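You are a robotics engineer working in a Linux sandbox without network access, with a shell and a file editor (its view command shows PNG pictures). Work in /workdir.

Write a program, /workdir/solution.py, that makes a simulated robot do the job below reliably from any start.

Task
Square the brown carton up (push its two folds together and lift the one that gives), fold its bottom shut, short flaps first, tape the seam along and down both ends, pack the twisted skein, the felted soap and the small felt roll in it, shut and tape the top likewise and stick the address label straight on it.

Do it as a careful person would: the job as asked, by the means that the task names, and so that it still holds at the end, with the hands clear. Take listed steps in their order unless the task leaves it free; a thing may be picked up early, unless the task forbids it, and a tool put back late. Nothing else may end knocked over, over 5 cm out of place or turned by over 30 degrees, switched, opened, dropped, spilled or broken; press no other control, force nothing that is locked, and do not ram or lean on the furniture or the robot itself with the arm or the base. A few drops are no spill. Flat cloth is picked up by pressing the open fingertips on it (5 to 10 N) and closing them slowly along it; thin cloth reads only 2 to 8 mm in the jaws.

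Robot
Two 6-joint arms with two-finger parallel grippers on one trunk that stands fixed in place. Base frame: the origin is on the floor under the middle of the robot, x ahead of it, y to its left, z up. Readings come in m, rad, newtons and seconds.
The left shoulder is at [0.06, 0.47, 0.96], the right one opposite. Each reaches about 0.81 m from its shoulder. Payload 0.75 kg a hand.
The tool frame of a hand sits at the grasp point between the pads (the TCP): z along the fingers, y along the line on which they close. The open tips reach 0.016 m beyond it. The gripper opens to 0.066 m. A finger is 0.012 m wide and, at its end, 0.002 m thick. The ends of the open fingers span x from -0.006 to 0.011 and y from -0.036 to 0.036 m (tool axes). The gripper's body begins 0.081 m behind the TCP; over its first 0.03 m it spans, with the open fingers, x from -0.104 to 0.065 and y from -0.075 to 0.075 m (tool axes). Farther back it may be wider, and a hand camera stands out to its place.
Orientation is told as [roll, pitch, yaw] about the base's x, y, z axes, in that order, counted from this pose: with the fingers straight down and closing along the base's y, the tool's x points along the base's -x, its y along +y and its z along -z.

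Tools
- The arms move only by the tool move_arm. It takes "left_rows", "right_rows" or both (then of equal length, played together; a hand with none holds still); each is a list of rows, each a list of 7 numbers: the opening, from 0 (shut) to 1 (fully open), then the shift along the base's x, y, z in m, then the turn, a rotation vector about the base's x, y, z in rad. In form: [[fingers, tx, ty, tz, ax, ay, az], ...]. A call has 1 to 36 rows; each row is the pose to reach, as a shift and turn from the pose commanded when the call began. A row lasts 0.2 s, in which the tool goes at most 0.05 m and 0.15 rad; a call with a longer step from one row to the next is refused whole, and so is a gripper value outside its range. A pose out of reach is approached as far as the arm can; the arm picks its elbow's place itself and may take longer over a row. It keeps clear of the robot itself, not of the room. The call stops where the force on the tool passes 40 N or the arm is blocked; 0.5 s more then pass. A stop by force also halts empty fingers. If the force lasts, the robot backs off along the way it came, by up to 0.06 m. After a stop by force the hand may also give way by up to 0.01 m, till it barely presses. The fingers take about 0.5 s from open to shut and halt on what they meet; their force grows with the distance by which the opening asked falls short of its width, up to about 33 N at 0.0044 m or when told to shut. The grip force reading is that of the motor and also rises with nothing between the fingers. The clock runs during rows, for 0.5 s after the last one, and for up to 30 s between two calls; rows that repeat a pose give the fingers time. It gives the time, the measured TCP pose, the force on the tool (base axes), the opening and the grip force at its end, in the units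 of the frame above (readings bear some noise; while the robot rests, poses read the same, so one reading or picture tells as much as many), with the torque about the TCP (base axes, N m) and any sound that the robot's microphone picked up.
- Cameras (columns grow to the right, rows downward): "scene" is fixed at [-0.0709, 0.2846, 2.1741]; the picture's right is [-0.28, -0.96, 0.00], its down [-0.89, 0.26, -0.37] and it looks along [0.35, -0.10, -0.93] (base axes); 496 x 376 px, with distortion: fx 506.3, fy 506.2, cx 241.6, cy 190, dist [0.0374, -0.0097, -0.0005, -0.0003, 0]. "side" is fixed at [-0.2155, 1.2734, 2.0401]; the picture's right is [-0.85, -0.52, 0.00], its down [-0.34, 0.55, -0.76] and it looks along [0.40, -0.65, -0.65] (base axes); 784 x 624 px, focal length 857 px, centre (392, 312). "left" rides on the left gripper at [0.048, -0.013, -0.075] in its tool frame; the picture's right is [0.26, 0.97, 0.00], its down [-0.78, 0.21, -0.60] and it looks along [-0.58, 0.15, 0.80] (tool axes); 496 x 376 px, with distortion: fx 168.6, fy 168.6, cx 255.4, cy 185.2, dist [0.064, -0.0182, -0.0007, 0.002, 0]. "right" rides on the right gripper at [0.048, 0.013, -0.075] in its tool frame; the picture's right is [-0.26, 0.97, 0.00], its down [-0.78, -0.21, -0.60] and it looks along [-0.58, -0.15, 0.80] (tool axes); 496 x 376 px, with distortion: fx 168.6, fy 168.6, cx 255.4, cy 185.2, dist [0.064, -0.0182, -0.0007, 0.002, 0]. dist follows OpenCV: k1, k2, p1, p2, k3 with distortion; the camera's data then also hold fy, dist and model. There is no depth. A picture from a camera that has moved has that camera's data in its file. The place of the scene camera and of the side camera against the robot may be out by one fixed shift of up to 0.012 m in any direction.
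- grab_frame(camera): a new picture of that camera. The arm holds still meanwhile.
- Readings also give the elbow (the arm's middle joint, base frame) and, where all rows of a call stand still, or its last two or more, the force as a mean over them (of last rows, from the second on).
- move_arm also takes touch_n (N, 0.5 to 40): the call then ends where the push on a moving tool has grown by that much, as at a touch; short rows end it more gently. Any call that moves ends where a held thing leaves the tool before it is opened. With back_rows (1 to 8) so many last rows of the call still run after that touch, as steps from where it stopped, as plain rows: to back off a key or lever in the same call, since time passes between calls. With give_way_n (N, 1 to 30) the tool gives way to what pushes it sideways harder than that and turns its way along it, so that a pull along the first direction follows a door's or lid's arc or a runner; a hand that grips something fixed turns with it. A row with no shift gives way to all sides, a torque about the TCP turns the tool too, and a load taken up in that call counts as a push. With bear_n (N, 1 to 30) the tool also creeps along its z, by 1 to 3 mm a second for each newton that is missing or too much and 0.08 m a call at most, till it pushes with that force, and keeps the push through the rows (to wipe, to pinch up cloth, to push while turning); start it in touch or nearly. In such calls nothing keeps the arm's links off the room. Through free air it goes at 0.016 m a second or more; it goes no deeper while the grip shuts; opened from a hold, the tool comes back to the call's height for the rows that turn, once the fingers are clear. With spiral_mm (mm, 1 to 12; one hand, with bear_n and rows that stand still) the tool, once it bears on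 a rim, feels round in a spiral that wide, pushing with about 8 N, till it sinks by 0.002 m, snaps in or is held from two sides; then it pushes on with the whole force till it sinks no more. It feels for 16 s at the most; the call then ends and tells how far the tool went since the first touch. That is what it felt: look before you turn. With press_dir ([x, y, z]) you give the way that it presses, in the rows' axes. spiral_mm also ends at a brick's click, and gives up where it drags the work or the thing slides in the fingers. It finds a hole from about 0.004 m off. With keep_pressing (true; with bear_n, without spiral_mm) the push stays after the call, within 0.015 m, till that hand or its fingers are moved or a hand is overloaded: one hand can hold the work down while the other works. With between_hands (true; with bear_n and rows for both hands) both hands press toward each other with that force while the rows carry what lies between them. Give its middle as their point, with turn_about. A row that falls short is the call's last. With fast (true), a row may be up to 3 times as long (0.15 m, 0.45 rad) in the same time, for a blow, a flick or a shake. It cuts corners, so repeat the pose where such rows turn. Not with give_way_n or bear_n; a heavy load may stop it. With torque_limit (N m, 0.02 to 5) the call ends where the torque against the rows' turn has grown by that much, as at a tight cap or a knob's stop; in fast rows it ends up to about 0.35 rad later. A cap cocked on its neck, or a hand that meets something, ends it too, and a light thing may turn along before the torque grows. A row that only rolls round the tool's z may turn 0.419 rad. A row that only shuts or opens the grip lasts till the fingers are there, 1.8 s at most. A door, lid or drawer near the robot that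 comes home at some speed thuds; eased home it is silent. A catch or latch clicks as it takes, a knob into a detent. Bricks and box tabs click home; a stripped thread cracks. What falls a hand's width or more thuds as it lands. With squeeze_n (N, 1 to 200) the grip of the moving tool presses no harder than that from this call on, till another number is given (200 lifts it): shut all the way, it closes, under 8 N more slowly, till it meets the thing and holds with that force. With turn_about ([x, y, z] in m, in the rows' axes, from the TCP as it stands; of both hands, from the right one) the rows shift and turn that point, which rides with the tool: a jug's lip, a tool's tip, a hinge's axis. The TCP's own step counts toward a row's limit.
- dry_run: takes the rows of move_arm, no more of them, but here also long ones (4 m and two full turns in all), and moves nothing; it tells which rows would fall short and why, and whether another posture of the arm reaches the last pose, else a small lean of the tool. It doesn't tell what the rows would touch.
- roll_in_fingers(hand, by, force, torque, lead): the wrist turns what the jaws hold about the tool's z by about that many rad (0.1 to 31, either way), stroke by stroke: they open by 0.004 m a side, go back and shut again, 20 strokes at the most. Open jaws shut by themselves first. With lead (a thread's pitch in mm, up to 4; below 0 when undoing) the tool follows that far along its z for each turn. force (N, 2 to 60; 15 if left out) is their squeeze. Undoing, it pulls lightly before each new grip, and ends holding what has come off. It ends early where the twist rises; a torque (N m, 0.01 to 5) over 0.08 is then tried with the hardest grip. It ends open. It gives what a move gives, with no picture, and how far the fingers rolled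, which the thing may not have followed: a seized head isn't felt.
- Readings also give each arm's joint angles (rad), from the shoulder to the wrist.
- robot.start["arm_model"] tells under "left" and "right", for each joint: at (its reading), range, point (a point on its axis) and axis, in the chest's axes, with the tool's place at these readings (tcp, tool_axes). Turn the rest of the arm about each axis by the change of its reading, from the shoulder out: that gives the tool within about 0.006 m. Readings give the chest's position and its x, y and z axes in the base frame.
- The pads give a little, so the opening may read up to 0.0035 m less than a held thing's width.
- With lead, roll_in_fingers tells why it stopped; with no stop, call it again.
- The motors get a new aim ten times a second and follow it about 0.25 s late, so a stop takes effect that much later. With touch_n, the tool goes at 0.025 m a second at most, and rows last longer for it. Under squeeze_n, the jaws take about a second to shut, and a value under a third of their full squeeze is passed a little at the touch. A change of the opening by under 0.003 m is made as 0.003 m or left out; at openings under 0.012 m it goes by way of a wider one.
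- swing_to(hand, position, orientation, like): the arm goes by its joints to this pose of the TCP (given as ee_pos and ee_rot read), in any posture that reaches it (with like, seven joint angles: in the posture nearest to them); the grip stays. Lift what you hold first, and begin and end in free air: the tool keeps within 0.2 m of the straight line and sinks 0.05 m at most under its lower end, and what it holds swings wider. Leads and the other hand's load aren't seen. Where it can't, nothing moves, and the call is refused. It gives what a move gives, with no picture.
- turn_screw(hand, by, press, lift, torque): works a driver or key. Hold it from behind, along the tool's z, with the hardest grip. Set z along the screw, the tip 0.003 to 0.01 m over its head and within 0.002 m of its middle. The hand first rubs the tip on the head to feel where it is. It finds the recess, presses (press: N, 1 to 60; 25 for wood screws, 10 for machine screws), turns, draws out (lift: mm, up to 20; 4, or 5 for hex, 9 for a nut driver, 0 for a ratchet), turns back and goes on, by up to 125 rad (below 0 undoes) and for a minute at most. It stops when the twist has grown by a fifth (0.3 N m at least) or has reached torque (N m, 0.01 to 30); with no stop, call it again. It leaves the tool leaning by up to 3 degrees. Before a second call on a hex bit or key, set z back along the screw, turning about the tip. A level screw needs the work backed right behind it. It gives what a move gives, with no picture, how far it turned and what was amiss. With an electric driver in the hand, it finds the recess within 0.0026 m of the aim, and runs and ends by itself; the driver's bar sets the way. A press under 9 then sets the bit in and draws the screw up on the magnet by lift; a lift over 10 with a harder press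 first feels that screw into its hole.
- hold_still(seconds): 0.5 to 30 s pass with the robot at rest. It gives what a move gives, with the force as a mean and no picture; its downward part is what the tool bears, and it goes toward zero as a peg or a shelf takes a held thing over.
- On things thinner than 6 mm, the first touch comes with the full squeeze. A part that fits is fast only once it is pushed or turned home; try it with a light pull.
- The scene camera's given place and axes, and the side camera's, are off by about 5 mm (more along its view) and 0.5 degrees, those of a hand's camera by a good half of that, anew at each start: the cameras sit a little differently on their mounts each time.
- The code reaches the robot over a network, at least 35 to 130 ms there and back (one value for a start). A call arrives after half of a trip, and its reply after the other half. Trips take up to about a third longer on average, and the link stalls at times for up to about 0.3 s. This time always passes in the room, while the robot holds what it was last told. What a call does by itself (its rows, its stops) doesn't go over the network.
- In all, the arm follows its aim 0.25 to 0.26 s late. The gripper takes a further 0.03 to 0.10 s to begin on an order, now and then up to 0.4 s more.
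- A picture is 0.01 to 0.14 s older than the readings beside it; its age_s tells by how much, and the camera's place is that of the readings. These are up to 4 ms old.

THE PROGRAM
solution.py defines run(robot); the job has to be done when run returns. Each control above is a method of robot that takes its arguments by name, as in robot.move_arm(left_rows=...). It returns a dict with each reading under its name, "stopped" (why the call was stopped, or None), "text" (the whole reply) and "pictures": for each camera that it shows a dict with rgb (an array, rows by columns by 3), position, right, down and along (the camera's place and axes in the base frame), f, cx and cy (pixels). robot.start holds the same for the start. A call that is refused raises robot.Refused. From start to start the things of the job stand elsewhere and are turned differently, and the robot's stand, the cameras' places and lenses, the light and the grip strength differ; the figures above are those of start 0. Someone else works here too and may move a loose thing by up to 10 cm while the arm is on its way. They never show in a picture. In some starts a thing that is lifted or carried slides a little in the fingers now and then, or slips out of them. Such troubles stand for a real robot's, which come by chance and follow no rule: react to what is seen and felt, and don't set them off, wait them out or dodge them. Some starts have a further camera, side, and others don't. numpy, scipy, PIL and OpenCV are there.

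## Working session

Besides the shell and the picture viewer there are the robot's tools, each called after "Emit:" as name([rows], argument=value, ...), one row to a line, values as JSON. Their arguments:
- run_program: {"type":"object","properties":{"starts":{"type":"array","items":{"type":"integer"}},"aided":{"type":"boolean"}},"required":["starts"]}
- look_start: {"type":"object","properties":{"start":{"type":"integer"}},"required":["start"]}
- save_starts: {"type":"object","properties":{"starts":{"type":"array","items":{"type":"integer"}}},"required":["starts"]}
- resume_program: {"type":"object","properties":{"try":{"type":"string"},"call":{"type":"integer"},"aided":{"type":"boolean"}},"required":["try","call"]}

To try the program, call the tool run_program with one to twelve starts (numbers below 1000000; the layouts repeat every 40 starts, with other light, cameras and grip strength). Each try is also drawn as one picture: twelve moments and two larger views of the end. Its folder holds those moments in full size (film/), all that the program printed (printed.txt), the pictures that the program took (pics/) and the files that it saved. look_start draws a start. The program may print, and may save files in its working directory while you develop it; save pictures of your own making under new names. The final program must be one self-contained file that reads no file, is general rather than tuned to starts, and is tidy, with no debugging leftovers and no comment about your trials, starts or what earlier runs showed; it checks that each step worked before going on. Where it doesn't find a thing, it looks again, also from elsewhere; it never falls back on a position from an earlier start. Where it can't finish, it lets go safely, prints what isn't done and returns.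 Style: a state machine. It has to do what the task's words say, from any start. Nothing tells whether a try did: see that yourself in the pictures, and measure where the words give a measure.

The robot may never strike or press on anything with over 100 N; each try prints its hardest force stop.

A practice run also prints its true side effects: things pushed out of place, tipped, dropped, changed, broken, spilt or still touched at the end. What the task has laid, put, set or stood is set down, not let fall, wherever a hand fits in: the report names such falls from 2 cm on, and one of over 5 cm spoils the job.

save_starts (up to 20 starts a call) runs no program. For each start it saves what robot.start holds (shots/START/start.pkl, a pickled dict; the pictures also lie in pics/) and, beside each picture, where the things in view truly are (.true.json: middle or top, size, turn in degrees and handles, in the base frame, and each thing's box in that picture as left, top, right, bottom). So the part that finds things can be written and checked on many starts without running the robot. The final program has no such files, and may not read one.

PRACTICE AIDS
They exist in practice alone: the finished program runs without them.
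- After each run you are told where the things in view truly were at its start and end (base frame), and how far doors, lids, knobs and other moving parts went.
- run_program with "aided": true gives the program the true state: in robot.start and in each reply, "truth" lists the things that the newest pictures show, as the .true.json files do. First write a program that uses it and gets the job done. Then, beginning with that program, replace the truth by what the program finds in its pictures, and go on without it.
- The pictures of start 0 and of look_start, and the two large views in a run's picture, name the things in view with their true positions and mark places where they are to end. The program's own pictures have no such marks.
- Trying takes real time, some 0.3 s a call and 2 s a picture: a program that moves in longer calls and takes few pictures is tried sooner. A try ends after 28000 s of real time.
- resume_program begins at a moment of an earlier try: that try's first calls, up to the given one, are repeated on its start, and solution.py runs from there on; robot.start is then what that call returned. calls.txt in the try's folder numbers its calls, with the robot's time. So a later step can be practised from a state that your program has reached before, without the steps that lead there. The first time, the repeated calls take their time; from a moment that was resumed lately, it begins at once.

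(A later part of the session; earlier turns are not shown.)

View /workdir/tmp/a.png

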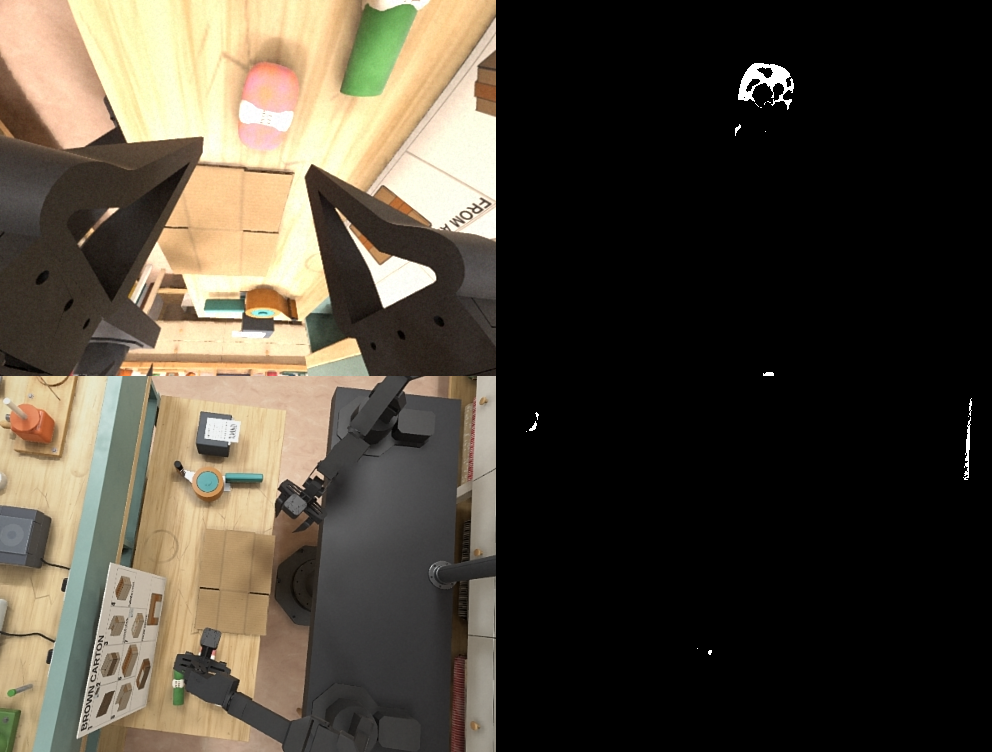

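```bash
cd /workdir && wc dev/src/*.py && cat dev/src/b_eyes.py
```

```text
   539   3134  24402 dev/src/a_base.py
   562   4078  31441 dev/src/b_eyes.py
  1079   7652  60215 dev/src/c_job.py
     6     14    115 dev/src/d_run.py
    16    131    984 dev/src/t1.py
    23    212   1443 dev/src/x1.py
    17    110    809 dev/src/x2.py
     9     44    333 dev/src/x3.py
   193   1489  12089 dev/src/z_dbg.py
  2444  16864 131831 total


# ---------------------------------------------------------------- pictures

CARD = vec(170, 136, 99)
# Lowest and highest hue, saturation and brightness, once the carton has been made to look like CARD.
COLOURS = {"purple": ((240, 0.22, 30), (325, 1, 300)), "pink": ((335, 0.3, 120), (376, 1, 400)),
           "green": ((80, 0.28, 45), (140, 1, 300)), "teal": ((152, 0.34, 55), (200, 1, 300)),
           "white": ((0, 0, 150), (360, 0.17, 600)), "card": ((18, 0.25, 25), (46, 0.85, 260))}
# Parts of things: colour, height, middle, half sizes, corner radius, and half the width of a paper band round it.
PARTS = {"skein": [("purple", 0.018, (0, 0), (0.075, 0.018), 0.016, 0.018)],
         "roll": [("green", 0.019, (0, 0), (0.065, 0.019), 0.004, 0.018)],
         "soap": [("pink", 0.016, (0, 0), (0.041, 0.027), 0.018, 0.012)],
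         "gun": [("teal", 0.054, (0.04, 0.0085), (0.037, 0.037), 0.037, 0), ("teal", 0.029, (-0.093, -0.018), (0.06, 0.012), 0.004, 0)],
         "label": [("white", 0.075, (0, 0), (0.057, 0.038), 0, 0)]}


class View:
    """One picture, with the place of its camera."""

    def __init__(self, picture, camera, arm=None, gain=1.0):
        self.rgb, self.camera, self.arm, self.gain = np.ascontiguousarray(picture["rgb"]), camera, arm, gain
        self.given = np.array(picture["position"], float), np.column_stack([picture[k] for k in ("right", "down", "along")])
        self.K = np.array([[picture["f"], 0, picture["cx"]], [0, picture.get("fy", picture["f"]), picture["cy"]], [0, 0, 1]])
        self.dist = np.array(picture.get("dist", np.zeros(5)), float)
        if arm:
            self.raw, self.model = arm.raw, arm.fk(arm.raw[2])[:2]
        smooth = cv2.GaussianBlur(self.rgb.astype(np.float32), (0, 0), 0.8)
        self.log = np.log(smooth + 10)
        bright, dull = smooth.max(axis=2), smooth.min(axis=2)
        grey = ((bright < 115) & (bright - dull < 0.18 * bright + 5)).astype(np.uint8)
        self.robot = cv2.dilate(cv2.morphologyEx(grey, cv2.MORPH_OPEN, np.ones((4, 4))), np.ones((5, 5)))
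        self.position, self.axes = self.given
        self.responses = {}

    def place(self, mount):
        """Correct the camera's place for its mount (turn, shift) and for the offsets of the arm that bears it."""
        position, axes = self.given
        position, axes = position + axes @ mount[3:], axes @ turn(mount[:3])
        if self.arm:
            (p, _, q), (p0, R0) = self.raw, self.model
            p1, R1 = self.arm.pose(q + self.arm.offset)
            position, axes = p + p1 - p0 + R1 @ R0.T @ (position - p), R1 @ R0.T @ axes
        self.position, self.axes = position, axes
        return self

    def project(self, points):
        local = (points - self.position) @ self.axes
        depth = np.maximum(local[..., 2], 1e-6)
        x, y = local[..., 0] / depth, local[..., 1] / depth
        k1, k2, p1, p2, k3 = self.dist
        r2 = np.minimum(x * x + y * y, 4.0)
        scale = 1 + r2 * (k1 + r2 * (k2 + r2 * k3))
        u = (x * scale + 2 * p1 * x * y + p2 * (r2 + 2 * x * x)) * self.K[0, 0] + self.K[0, 2]
        v = (y * scale + 2 * p2 * x * y + p1 * (r2 + 2 * y * y)) * self.K[1, 1] + self.K[1, 2]
        return np.where((r2 < 4.0)[..., None], np.stack([u, v], axis=-1), -1e3)

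    def bearings(self, pixels):
        """Directions in the camera's own axes."""
        flat = cv2.undistortPoints(np.asarray(pixels, float).reshape(-1, 1, 2), self.K, self.dist)[:, 0]
        return units(np.column_stack([flat, np.ones(len(flat))]))

    def on_plane(self, pixels, z):
        rays = self.bearings(pixels) @ self.axes.T
        return self.position + rays * ((z - self.position[2]) / np.minimum(rays[:, 2:], -1e-3))

    @staticmethod
    def at(image, pixels, outside=0):
        column, row = np.rint(pixels[..., 0]).astype(int), np.rint(pixels[..., 1]).astype(int)
        inside = (column > 1) & (row > 1) & (column < image.shape[1] - 2) & (row < image.shape[0] - 2)
        values = image[row * inside, column * inside]
        values[~inside] = outside
        return values

    def clear(self, pixels):
        return self.at(self.robot, pixels, 1) == 0

    def mask(self, colour):
        """Which pixels have this colour; dark print counts as part of white paper."""
        hsv = cv2.cvtColor((cv2.GaussianBlur(self.rgb, (0, 0), 0.6) * self.gain).astype(np.float32), cv2.COLOR_RGB2HSV)
        low, high = COLOURS[colour]
        hsv[..., 0] = (hsv[..., 0] - low[0]) % 360 + low[0]
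        mask = ((hsv >= low) & (hsv <= high)).all(axis=2).astype(np.uint8)
        if colour == "white":
            cv2.drawContours(mask, cv2.findContours(mask, cv2.RETR_EXTERNAL, cv2.CHAIN_APPROX_SIMPLE)[0], -1, 1, -1)
        return mask

    def shows(self, colour, points):
        """1 where points have this colour, -1 where they have another, 0 where they can't be seen."""
        pixels = self.project(points)
        return np.where(self.at(self.mask(colour), pixels) > 0, 1.0, -1.0 * self.clear(pixels))

    def sees(self, points, panels):
        """Which points no panel (corner and two sides) hides."""
        seen = np.ones(len(points), bool)
        away = np.linalg.norm(points - self.position, axis=1)
        for corner, a, b in panels:
            inverse = np.linalg.inv(np.column_stack([a, b, np.cross(a, b)]))
            eye, ray = inverse @ (self.position - corner), (points - self.position) @ inverse.T
            k = -eye[2] / np.where(np.abs(ray[:, 2]) < 1e-9, 1e-9, ray[:, 2])
            hit = eye[:2] + k[:, None] * ray[:, :2]
            seen &= ~((k > 0) & ((1 - k) * away > 0.008) & (np.abs(hit - 0.5) < 0.51).all(axis=1))
        return seen

    def across(self, points, tangents):
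        """Pixels of points on edges, and the directions across these edges."""
        pixels = self.project(points)
        along = units(self.project(points + 0.001 * tangents) - pixels)
        return pixels, along[..., ::-1] * [1, -1]

    def edges(self, shape, window):
        """For the shape's points that show an edge within the window: their numbers and the planes that hold the edges."""
        points, tangents, panels = shape
        pixels, normals = self.across(points, tangents)
        which = np.flatnonzero(self.clear(pixels) & self.sees(points, panels))
        if not len(which):
            return which, np.zeros((0, 3)), 0
        pixels, normals = pixels[which], normals[which]
        width = np.clip(window * self.K[0, 0] / np.linalg.norm(points[which] - self.position, axis=1), 1.2, 9.0)[:, None]
        steps = np.arange(-16, 16.1, 0.5)
        line = (pixels[:, None] + steps[:, None] * normals[:, None]).astype(np.float32)
        profile = cv2.remap(self.log, line[..., 0], line[..., 1], cv2.INTER_LINEAR, borderMode=cv2.BORDER_REPLICATE)
        slope = np.linalg.norm(np.gradient(profile, axis=1), axis=2) * self.clear(line)
        weight = np.minimum(slope, 0.12) * np.exp(-0.5 * (steps / width) ** 2)
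        found = weight.max(axis=1) > 0.018
        off = (weight ** 4 @ steps) / ((weight ** 4).sum(axis=1) + 1e-20)
        spot, along = pixels + off[:, None] * normals, normals[:, ::-1] * [1, -1]
        return which[found], units(np.cross(self.bearings(spot), self.bearings(spot + along)))[found], len(which)

    def gaps(self, points, planes):
        """How far points lie off the planes of their edges, in units of the expected error."""
        local = (points - self.position) @ self.axes
        return (local * planes).sum(axis=1) / (0.0008 + 0.3 * np.linalg.norm(local, axis=1) / self.K[0, 0])

    def response(self, spread):
        """For six directions, how much of an edge lies within so many pixels, over what is usual around."""
        if spread in self.responses:
            return self.responses[spread]
        gx, gy = (cv2.Sobel(self.log, -1, *order, scale=0.125) for order in ((1, 0), (0, 1)))
        slopes = [np.linalg.norm(gx * cos(a) + gy * sin(a), axis=2) for a in range(0, 180, 30)]
        size = 2 * int(spread) + 1
        maps = []
        for k, slope in enumerate(slopes):
            edge = np.clip((slope - slopes[k - 3] - 0.008) / 0.05, 0, 1) * (self.robot == 0)
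            edge = cv2.GaussianBlur(cv2.dilate(edge.astype(np.float32), np.ones((size, size))), (0, 0), 0.5 + 0.5 * spread)
            maps.append((edge - cv2.blur(edge, (8 * size + 9,) * 2)) * (self.robot == 0))
        return self.responses.setdefault(spread, np.stack(maps, axis=-1))

    def match(self, response, points, tangents):
        """The response at points on edges."""
        pixels, normals = self.across(points, tangents)
        bins = np.rint(np.arctan2(normals[..., 1], normals[..., 0]) / math.radians(30)).astype(int) % 6
        return np.take_along_axis(self.at(response, pixels), bins[..., None], axis=-1)[..., 0]


def soften(residuals, scale):
    """Residuals whose squares grow only slowly beyond the scale, so that strays count little."""
    return scale * np.sign(residuals) * np.sqrt(np.log1p((residuals / scale) ** 2))


def outline(lines, panels=()):
    """A shape: points along lines (start, end, number of points), their directions, and the panels that may hide them."""
    points = [a + np.outer((np.arange(n) + 0.5) / n, b - a) for a, b, n in lines]
    return np.vstack(points), np.vstack([np.tile(unit(b - a), (n, 1)) for a, b, n in lines]), list(panels)


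def moved(shape, t, R):
    points, tangents, panels = shape
    return points @ R.T + t, tangents @ R.T, [(R @ c + t, R @ a, R @ b) for c, a, b in panels]


def placed(shape, x, y, yaw):
    return moved(shape, vec(x, y, TABLE), rot(Z, yaw))


def search(shape, views, guess, span, turn_span, step):
    """The places (x, y, yaw) on the table around a guess where a shape meets most edges, the best first."""
    offsets = np.arange(-span, span + 1e-6, step)
    shifts = np.array([(dx, dy, 0) for dx in offsets for dy in offsets])
    yaws = guess[2] + np.arange(-turn_span, turn_span + 1e-6, 400 * step)
    scores = np.zeros((len(yaws), len(shifts)))
    for view in views:
        response = view.response(min(4, int(0.6 * step * view.K[0, 0] / norm(view.position - level(guess)))))
        for k, yaw in enumerate(yaws):
            points, tangents, panels = placed(shape, *guess[:2], yaw)
            seen = np.flatnonzero(view.sees(points, panels))[::2]
            scores[k] += view.match(response, points[seen] + shifts[:, None], tangents[seen]).sum(axis=1)
    peaks = []
    for flat in np.argsort(-scores, axis=None)[:300]:
        k, i = divmod(flat, len(shifts))
        peak = vec(guess[0] + shifts[i, 0], guess[1] + shifts[i, 1], yaws[k])
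        if all(norm((peak - other) * vec(1, 1, 0.002)) > 2.5 * step for other in peaks):
            peaks.append(peak)
    return peaks[:3]


def refine(shape_of, start, spread, views, windows=(0.007, 0.004, 0.003, 0.002), play=0.0):
    """Fit the numbers of a shape to the edges in the views, whose cameras may be out of place by some play.

    Also gives the share of its visible points that lie on an edge.
    """
    y, share = np.zeros(len(start) + 3 * len(views) * bool(play)), 0.0

    def split(y):
        shifts = play * y[len(start):].reshape(-1, 3) if play else np.zeros((len(views), 3))
        return start + y[:len(start)] * spread, shifts

    def gaps(y):
        numbers, shifts = split(y)
        points = shape_of(numbers)[0]
        return np.concatenate([view.gaps(points[which] + shift, planes) for view, shift, (which, planes, _) in zip(views, shifts, found)])

    for window in windows:
        shape = shape_of(split(y)[0])
        found = [view.edges(moved(shape, shift, np.eye(3)), window) for view, shift in zip(views, split(y)[1])]
        y = least_squares(lambda y: np.r_[soften(gaps(y), 1.5), 2 * y], y, max_nfev=5).x
        share = (np.abs(gaps(y)) < 1.5).sum() / (sum(f[2] for f in found) + 20)
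    return split(y)[0], share


def stencil(part, yaw, cell, size):
    """Weights on a grid: 1 on the turned part, -1 in a margin round it."""
    _, _, middle, half, radius, band = part
    steps = cell * np.arange(-size, size + 1)
    local = np.abs(np.stack(np.meshgrid(steps, steps, indexing="ij"), axis=-1) @ rot(Z, yaw)[:2, :2] - middle)
    out = local - half + radius
    gap = np.linalg.norm(np.maximum(out, 0), axis=2) + np.minimum(out.max(axis=2), 0) - radius
    weight = np.interp(gap, [-0.004, 0.004, 0.009, 0.013], [1, -1, -1, 0])
    return (weight * (local[..., 0] >= band)).astype(np.float32)


def spot(name, views, guess, span, base=TABLE):
    """The place (x, y, yaw) of a thing within a span of a guess, by its colours; and how well it shows."""
    parts = PARTS[name]
    radius = max(norm(np.abs(part[2]) + part[3]) for part in parts) + 0.013
    place, yaws = vec(*guess[:2], 0), np.arange(-90, 90, 7.5)
    for cell, span in ((0.005, span), (0.002, 0.016)):
        size, reach = round(radius / cell), round(span / cell)
        steps = cell * np.arange(-size - reach, size + reach + 1)
        grid = np.stack(np.meshgrid(place[0] + steps, place[1] + steps, [base], indexing="ij"), axis=-1)[:, :, 0]
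        scores, whole = 0.0, 0.0
        for part in parts:
            shown = np.array([view.shows(part[0], grid + part[1] * Z) for view in views])
            seen = np.abs(shown).sum(axis=0)
            evidence = ((shown.sum(axis=0) + seen) / (2 * seen + 1e-6) - 0.3 * (seen > 0)).astype(np.float32)
            stencils = [stencil(part, place[2] + yaw, cell, size) for yaw in yaws]
            scores = scores + np.array([cv2.matchTemplate(evidence, s, cv2.TM_CCORR) for s in stencils])
            whole += (stencils[0] * ((stencils[0] > 0) - 0.3)).sum()
        weight = np.maximum(0.0, scores - scores.max() + (1e-6 if cell > 0.002 else 0.04) * whole)
        shifts = steps[size:-size]
        place += [np.sum(weight * axis) / weight.sum() for axis in (shifts[:, None], shifts, yaws[:, None, None])]
        yaws = np.arange(-15, 15.1, 1.5)
    return place, scores.max() / whole


def label_offset(view, place):
    """How far the label on its dispenser lies off this place as one near view has it, and how well it shows."""
    _, height, _, half, *_ = PARTS["label"][0]
    corners = [vec(a * half[0], b * half[1], height) for a, b in ((1, 1), (1, -1), (-1, -1), (-1, 1))]
    shape = outline([(corners[k - 1], corners[k], 20) for k in range(4)])
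    view.robot[:] = 0
    view.log[:] = cv2.GaussianBlur(0.4 * view.mask("white"), (0, 0), 1.2)[..., None]
    off, share = refine(lambda x: moved(shape, level(place) + x[:3], rot(Z, place[2] + x[3])), np.zeros(4), (0.03, 0.03, 0.03, 8),
                        [view], (0.008, 0.005, 0.003, 0.002, 0.002))
< truncated lines 276-311 >
....foot = self.POSES[pose]

    def at(self, place):
        """The same carton in another place."""
        twin = Carton(self.pose, *place)
        twin.numbers[3:] = self.numbers[3:]
        return twin

    @property
    def middle(self):
        return level(self.numbers, TABLE + self.lift)

    @property
    def top(self):
        return self.middle + 0.053 * Z

    @property
    def yaw(self):
        return self.numbers[2]

    @property
    def flaps(self):
        return self.numbers[4:]

    @staticmethod
    def creases(shear):
        """For each flap: the middle of its crease, half the crease's run, and the direction into the carton."""
        end, across = (LONG / 2 + 0.002) * X, (SHORT / 2 + 0.002) * heading(90 + shear)
        return [(k * middle + (HIGH / 2 - lower) * Z, k * run, k * inward) for k in (1, -1)
                for middle, run, inward, lower in ((end, across, -heading(shear), 0.004), (across, end, -Y, 0.0))]

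    def crease(self, flap):
        """The middle of a crease, its direction, the direction into the carton and that of the flap when it stands."""
        axes, (middle, run, inward) = rot(Z, self.yaw) @ self.attitude, self.creases(self.numbers[3])[flap]
        return self.middle + axes @ middle, axes @ unit(run), axes @ inward, axes @ Z

    def on_flap(self, flap, angle, radius, off=0.0):
        """A point so far from the crease and so far off the outer face."""
        middle, _, inward, up = self.crease(flap)
        return middle + (radius * sin(angle) - off * cos(angle)) * inward + (radius * cos(angle) + off * sin(angle)) * up

    def pinched(self, flap, angle, along, tilt, roll, radius=0.05):
        """The pose of a hand with a flap between its fingers; they lean by tilt in its plane."""
        _, run, inward, up = self.crease(flap)
        axes = np.column_stack([run, np.cross(up, run), up]) @ lean(0, tilt, roll)
        return self.on_flap(flap, angle, radius) + along * run, rot(np.cross(up, inward), angle) @ axes

    def shape(self, numbers, flaps=FLAPS, walls=True):
        """The edges of these flaps and of the walls."""
        lines, panels, creases = [], [], self.creases(numbers[3])
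        for flap, (middle, run, inward) in enumerate(creases):
            angle, n = numbers[4 + flap], round(norm(run) / 0.008)
            out, half, foot = FLAP * (sin(angle) * inward + cos(angle) * Z), run - BOARD * unit(run), level(middle, -self.foot)
            panels += [(middle - half, 2 * half, out), (foot - run, 2 * run, middle - foot)]
            if flap in flaps:
                lines += [(middle + out - half, middle + out + half, n)]
                lines += [(middle + k * half + 0.15 * out, middle + k * half + out, 5) for k in (1, -1)]
            if walls:
                corner = foot + run * (-1) ** flap - 0.0012 * (inward + creases[(flap + 1) % 4][2])
                lines += [(foot - run - 0.0017 * inward, foot + run - 0.0017 * inward, n), (middle - half, middle + half, n // 2 + 2),
                          (corner, level(corner, HIGH / 2), round((self.foot + HIGH / 2) / 0.013))]
        lift = self.lift * (cos(numbers[3]) if self.pose == "lying" else 1.0)
        return placed(moved(outline(lines, panels), lift * Z, self.attitude), *numbers[:3])

    def looks(self, numbers):
        """What gives its shape near these numbers: shut, it shows no flaps, for tape may hide the seam."""
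        return functools.partial(self.shape, flaps=FLAPS if min(numbers[5], numbers[7]) < 75 else ())

    def blocks(self):
        return [(c + (a + b) / 2, np.column_stack([unit(a), unit(b), unit(np.cross(a, b))]), vec(norm(a), norm(b), BOARD) / 2)
                for c, a, b in self.shape(self.numbers)[2]]

    def flap_angle(self, numbers, flap, views):
        """The angle at which a flap meets most of the edges that the rest of the carton does not account for."""
        points, tangents, panels = self.shape(numbers, set(FLAPS) - {flap})
        angles = np.arange(-90, 91, 4.0) if flap % 2 else np.arange(-28, 121, 4.0)
        shapes = [self.shape(np.where(np.arange(8) == 4 + flap, angle, numbers), [flap], False) for angle in angles]
        scores = np.zeros(len(angles))
        for view in views:
            away = norm(view.position - self.crease(flap)[0])
            spread, weight = int(np.clip(0.0035 * view.K[0, 0] / away, 1, 4)), np.interp(away, [0.12, 0.22, 1], [0.15, 1, 2])
            dashes = view.project(points[:, None] + tangents[:, None] * vec([-0.012], [0.012]))[view.sees(points, panels)]
            fresh = cv2.polylines(1 - view.robot, np.rint(dashes[dashes.min(axis=(1, 2)) > -900]).astype(np.int32), False, 0, 2 * spread + 2)
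            foreign = (1 - view.robot) * (1 - view.mask("card"))
            for k, (edge, along, hiding) in enumerate(shapes):
                gain = (view.match(view.response(spread), edge, along) - 0.25) * view.at(fresh, view.project(edge)) * view.sees(edge, hiding)
                face = (edge + edge.mean(axis=0)) / 2
                loss = view.at(foreign, view.project(face))[view.sees(face, hiding)].sum()
                scores[k] += weight * (gain[:-10].sum() + gain[-10:].sum() / 2 - 0.25 * loss)
        if flap % 2 and numbers[8 - flap] > 75:
            scores[-1] = max(0.0, scores[-1])
        return angles[np.argmax(scores - np.minimum(0.04 * np.abs(angles - numbers[4 + flap]), 1.5))]

    def fit(self, views, span, flaps=()):
        """Its numbers within a span of its place, with the angles of these flaps sought anew; and how well they show."""
        fits, body = [], moved(self.looks(self.numbers)(np.r_[0, 0, 0, self.numbers[3:]]), -TABLE * Z, np.eye(3))
        shears = self.numbers[3] + (vec(0, -14, 14) if span and self.pose == "bottom up" and min(self.flaps) < 45 else vec(0))
        for peak in search(body, views, self.numbers[:3], span, 8 + 220 * span, 0.006 if span < 0.05 else 0.012) if span else [self.numbers[:3]]:
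            numbers = max((refine(self.looks(self.numbers), np.r_[peak, shear, self.flaps], (0.02, 0.02, 8, 15) + (1,) * 4, views, (0.012, 0.008))
                           for shear in shears), key=lambda fit: fit[1])[0]
            if flaps and (Carton(self.pose, *numbers[:3]).tape_shown(views)[:7] > 0.3).sum() >= 4:
                numbers[4:] = 90
            else:
                for flap in flaps:
                    numbers[4 + flap] = self.flap_angle(numbers, flap, views)
            fits.append(refine(self.looks(numbers), numbers, (0.02, 0.02, 8, 10) + (8,) * 4, views, (0.008, 0.005, 0.003, 0.002), 0.0025))
        return max(fits, key=lambda fit: fit[1])

    def tape_shown(self, views):
        """Along the seam, then on the end walls: how much more orange the middle is than the card beside it."""
        end, axes = LONG / 2 + 0.004, rot(Z, self.yaw)
        spots = [(vec(x, 0, 0), Z) for x in np.linspace(-0.09, 0.09, 7)] + [(vec(k * end, 0, -z), k * X) for k in (1, -1) for z in (0.016, 0.03)]

        def contrast(view, point, normal):
            pixels = view.project(self.top + (point + np.outer((-0.008, 0, 0.008, -0.055, -0.045, 0.045, 0.055), Y)) @ axes.T)
            clear, orange = view.clear(pixels), view.at(view.log, pixels) @ vec(1, 0, -1)
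            if unit(view.position - self.top - axes @ point) @ axes @ normal < (0.15 if view.arm else 0.35) or not (clear[1] and clear[3:].any()):
                return -math.inf
            return np.median(orange[:3]) - np.median(orange[3:][clear[3:]])

        return np.array([max(contrast(view, *place) for view in views) for place in spots])


def find_carton(cartons, views, flaps, widest):
    """Of the poses that the carton may be in, the one that shows best: its numbers, how well they show, and that pose."""
    fits = []
    for span in (0.0, 0.03, widest):
        fits = [max(fits + [(*carton.fit(views, span, flaps), carton) for carton in cartons], key=lambda fit: fit[1])]
        if fits[0][1] > 0.8:
            break
    return fits[0]


HANDLE, ROLLER, HUB = vec(-0.05, -0.018, 0), vec(0.1415, -0.0505, 0), vec(0.04, 0.0085, 0)


def gun_seat(tilt, twist=0.0, roll=0.0, *slid):
    """The tape gun's origin and axes in the frame of the tool that holds it."""
    axes = rot(Z, twist) @ lean(0, tilt, 180).T @ rot(X, roll)
    return -axes @ (HANDLE + (slid or NONE)), axes


def find_held_gun(view, p, R):
    """The tape gun's seat in the tool at p, R, and how well it shows."""
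    def rim(radius, z, angles=range(0, 360, 8)):
        return [(HUB + z * Z + radius * heading(a - 4), HUB + z * Z + radius * heading(a + 4), 1) for a in angles]

    def seated(numbers):
        return moved(moved(shape, *gun_seat(*numbers)), p, R)

    shape = outline(rim(0.0364, 0.0235) + rim(0.053, 0.0235) + rim(0.053, -0.0238, range(140, 200, 6))
                    + [(vec(-0.144, y, 0.0136), vec(-0.022, y, 0.0136), 20) for y in (-0.0288, -0.0088)]
                    + [(vec(x, -0.025, 0.0136), vec(x, -0.013, 0.0136), 6) for x in (-0.1496, -0.0185)])
    view.robot[:] = 0
    guesses = [(tilt, twist, 0, slid, 0, 0) for tilt in range(10, 61, 3) for twist in range(-15, 16, 3) for slid in (-0.006, 0.002, 0.01)]
    points, tangents, _ = map(np.array, zip(*map(seated, guesses)))
    best = None, -1.0
    for k in np.argsort(-view.match(view.response(3), points, tangents).sum(axis=1))[:40]:
        fit = refine(seated, guesses[k], (8, 5, 2, 0.01, 0.003, 0.005), [view], (0.008, 0.005, 0.003, 0.002, 0.0015))
        best = max(best, fit, key=lambda fit: fit[1])
        if best[1] > 0.785:
            break
    return gun_seat(*best[0]), best[1]


def matches(views):
    """Pairs of bearings to the same features: numbers of the two views and the bearing in each."""
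    sift, matcher, features, rows = cv2.SIFT_create(nfeatures=1200, contrastThreshold=0.02), cv2.BFMatcher(), [], []
    for view in views:
        grey = cv2.resize(cv2.cvtColor(view.rgb, cv2.COLOR_RGB2GRAY), None, fx=2, fy=2, interpolation=cv2.INTER_CUBIC)
        spots, codes = sift.detectAndCompute(grey, cv2.resize(1 - view.robot, None, fx=2, fy=2))
        features.append((view.bearings(np.array([s.pt for s in spots]) / 2 - 0.25), codes) if len(spots) > 10 else None)
    for i, j in itertools.combinations(range(len(views)), 2):
        if features[i] is None or features[j] is None:
            continue
        pairs = [a for a, b in matcher.knnMatch(features[i][1], features[j][1], k=2) if a.distance < 0.7 * b.distance]
        a, b = features[i][0][[m.queryIdx for m in pairs]], features[j][0][[m.trainIdx for m in pairs]]
        good = np.abs(np.cross(a @ views[i].axes.T, b @ views[j].axes.T) @ unit(views[j].position - views[i].position)) < 0.12
        if good.sum() >= 8:
            rows += [(i, j, *x, *y) for x, y in zip(a[good], b[good])][::1 + good.sum() // 50]
    return np.array(rows)


class Eyes:
    """Takes pictures and works out where the cameras and the hands truly are."""

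    def __init__(self, hands):
        self.hands = hands
        self.mounts = {camera: np.zeros(6) for camera in ("left", "right", "scene")}
        self.gains = dict.fromkeys(self.mounts, 1.0)

    def look(self, arm=None):
        camera = arm.name if arm else "scene"
        picture = self.hands.robot.grab_frame(camera=camera)["pictures"][camera]
        return View(picture, camera, arm, self.gains[camera]).place(self.mounts[camera])

    def look_all(self):
        return [self.look(self.hands.L), self.look(self.hands.R), self.look()]

    def calibrate(self, views):
        """Fit joint offsets, camera mounts and the flat carton's place to features and edges; gives that place."""
        arms, pairs, flat = (self.hands.L, self.hands.R), matches(views), flat_carton()
        first, second = pairs[:, 0].astype(int), pairs[:, 1].astype(int)
        per_arm = [0.02] * 3 + [0.07] * 3 + [0.004] * 3 + [0.005] * 3 + [0.003] * 3
        spread = np.array(per_arm * 2 + [0.01] * 3 + [0.012] * 3 + [0.05, 0.05, 10])
        base = np.zeros(len(spread))

        def apply(y):
            x = base + y * spread
            for arm, part in zip(arms, (x[:15], x[15:30])):
                arm.offset, arm.shift, self.mounts[arm.name] = part[:6], part[6:9], part[9:]
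            self.mounts["scene"] = x[30:36]
            for view in views:
                view.place(self.mounts[view.camera])
            return x[36:]

        def residuals(y, scale, found=None):
            points = placed(flat, *apply(y))[0]
            places, axes = np.array([v.position for v in views]), np.array([v.axes for v in views])
            a, b = np.einsum("nij,nj->ni", axes[first], pairs[:, 2:5]), np.einsum("nij,nj->ni", axes[second], pairs[:, 5:])
            na, nb = np.cross(places[second] - places[first], a), np.cross(places[second] - places[first], b)
            parts = [soften((na * b).sum(axis=1) / np.sqrt((na ** 2 + nb ** 2).sum(axis=1)) / 0.003, scale), 2 * y]
            if found:
                gaps = [v.gaps(points[which], planes) for v, (which, planes, _) in zip(views, found)]
                return np.concatenate(parts + [soften(np.concatenate(gaps), scale)])
            drift = [np.mean([v.position - v.given[0] for v in views if v.arm is arm], axis=0) / 0.002 for arm in arms]
            return np.concatenate(parts + drift)

        y = np.zeros(len(spread))
        for scale in (10, 3, 1.5):
            y = least_squares(residuals, y, args=(scale,), max_nfev=8).x
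        apply(y)
        base[36:], share = find_flat(views, (0.44, 0.12, -90), 0.24, 48)
        for window in (0.01, 0.006, 0.003, 0.002):
            shape = placed(flat, *apply(y))
            found = [view.edges(shape, window * (1.5 if view.arm is None else 1)) for view in views]
            y = least_squares(residuals, y, args=(1.5, found), max_nfev=5).x
        place = apply(y)
        for arm in arms:
            arm.correct()
            arm.adopt()
        self.balance(views, place)
        return place, share

    def balance(self, views, place):
        """Even out each camera's brightness and colour cast on the flat carton."""
        face = outline([(vec(-0.1, y, 0.008), vec(0.24, y, 0.008), 16) for y in (-0.09, -0.03, 0.03, 0.09)])
        points, seen = placed(face, *place)[0], {camera: [np.zeros((0, 3))] for camera in self.gains}
        for view in views:
            pixels = view.project(points)
            seen[view.camera].append(view.at(view.rgb, pixels)[view.clear(pixels)])
        for camera, colours in seen.items():
            if sum(map(len, colours)) > 10:
                self.gains[camera] = CARD / np.median(np.vstack(colours), axis=0)
        for view in views:
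            view.gain = self.gains[view.camera]


def table_front(views):
    """The x of the table's front edge."""
    xs = np.arange(0.16, 0.45, 0.003)
    points = np.array([[(x, y, TABLE) for y in np.arange(-0.4, 0.5, 0.015)] for x in xs])
    return xs[np.argmax(sum(view.match(view.response(1), points, Y).sum(axis=1) for view in views))]
```

```bash
cd /workdir && sed -n 274,313p dev/src/b_eyes.py; cat tmp/v.py; cat tmp/cl.py; cat dev/ed.py; cat dev/mk.sh
```

```text
                                         ((0.2415, 0.055), (0.2415, 0.115), 0.008, 6)):
            lines.append((vec(x0, k * y0, z), vec(x1, k * y1, z), n))
    return outline(lines)


def find_flat(views, guess, span, turn_span):
    """The place of the flat carton, and how well it shows."""
    flat = flat_carton()
    best = sorted(views, key=lambda v: -v.clear(v.project(placed(flat, *guess)[0])).sum())[:5]
    return max((refine(lambda x: placed(flat, *x), peak, (0.02, 0.02, 5), views)
                for peak in search(flat, best, guess, span, turn_span, 0.012)), key=lambda fit: fit[1])


FAR, LEFT, NEAR, RIGHT = range(4)
FLAPS = LEFT, RIGHT, FAR, NEAR


class Carton:
    """The squared carton. Its numbers: x, y, heading of the far end, shear, and the angles of the upper flaps."""

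    # How it is turned from standing, how high the middle of its walls lies and how far it reaches below that.
    POSES = {"lying": (rot(X, 90), 0.074, 0.1205), "bottom up": (np.eye(3), 0.1215, 0.1205),
             "on end": (rot(Y, -90), 0.109, 0.052), "upright": (np.eye(3), 0.052, 0.052)}

    def __init__(self, pose, x, y, yaw, shear=0.0):
        self.pose, self.numbers = pose, vec(x, y, yaw, shear, 0, 0, 0, 0)
        self.attitude, self.lift, self.foot = self.POSES[pose]

    def at(self, place):
        """The same carton in another place."""
        twin = Carton(self.pose, *place)
        twin.numbers[3:] = self.numbers[3:]
        return twin

    @property
    def middle(self):
        return level(self.numbers, TABLE + self.lift)

    @property
    def top(self):
exec(open('/workdir/dev/faces.py').read().split('if __name__')[0])
import glob
rows=[]
for f in sorted(glob.glob('/workdir/runs/145_start114/spot*.pkl'))[:1]:
    views,T,more=load(f)
    for v in views:
        print(v.camera, v.gain)
        t=T.get('felted soap'); c=np.array(t['centre']); px=v.project(c+0.03*heading(t['yaw'])+0.012*Z); print(px, v.rgb[int(px[1]),int(px[0])], cv2.cvtColor((v.rgb[int(px[1]),int(px[0])]*v.gain).astype(np.float32)[None,None],cv2.COLOR_RGB2HSV)[0,0].round(2).tolist())
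        rows.append(np.hstack([v.rgb, np.repeat(v.mask('pink')[...,None]*255,3,2)]))
Image.fromarray(np.vstack(rows)).save('/workdir/tmp/a.png')
import pickle, sys
src = "".join(open("/workdir/dev/src/" + f).read() for f in ("a_base.py", "b_eyes.py", "c_job.py", "d_run.py"))
exec(src)
np.set_printoptions(precision=3, suppress=True, linewidth=200)
import io
class Spy: pass
def unpack(f):
    class U(pickle.Unpickler):
        def persistent_load(self, i): return globals()[i]
    return U(open(f, "rb")).load()
def sub(name, *pairs):
    path = "/workdir/dev/src/" + {"a": "a_base.py", "b": "b_eyes.py", "c": "c_job.py", "d": "d_run.py", "z": "z_dbg.py"}[name]
    s = open(path).read()
    for a, b in zip(pairs[::2], pairs[1::2]):
        if "…" in a:
            x, y = a.split("…"); assert s.count(x) == 1, (s.count(x), x); i = s.index(x); j = s.index(y, i + len(x)) + len(y); s = s[:i] + b + s[j:]
        else:
            assert s.count(a) == 1, (s.count(a), a); s = s.replace(a, b)
    open(path, "w").write(s)
#!/bin/bash
# usage: mk.sh '{"stop":"state"}' [extra.py]  builds the debug program;  mk.sh final   builds the plain one
cd /workdir/dev/src
if [ "$1" = final ]; then cat a_base.py b_eyes.py c_job.py d_run.py > /workdir/solution.py
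else echo "$1" > /workdir/tmp/cfg.json; cat a_base.py b_eyes.py c_job.py d_run.py z_dbg.py $2 > /workdir/solution.py; fi
python3 -m py_compile /workdir/solution.py
```

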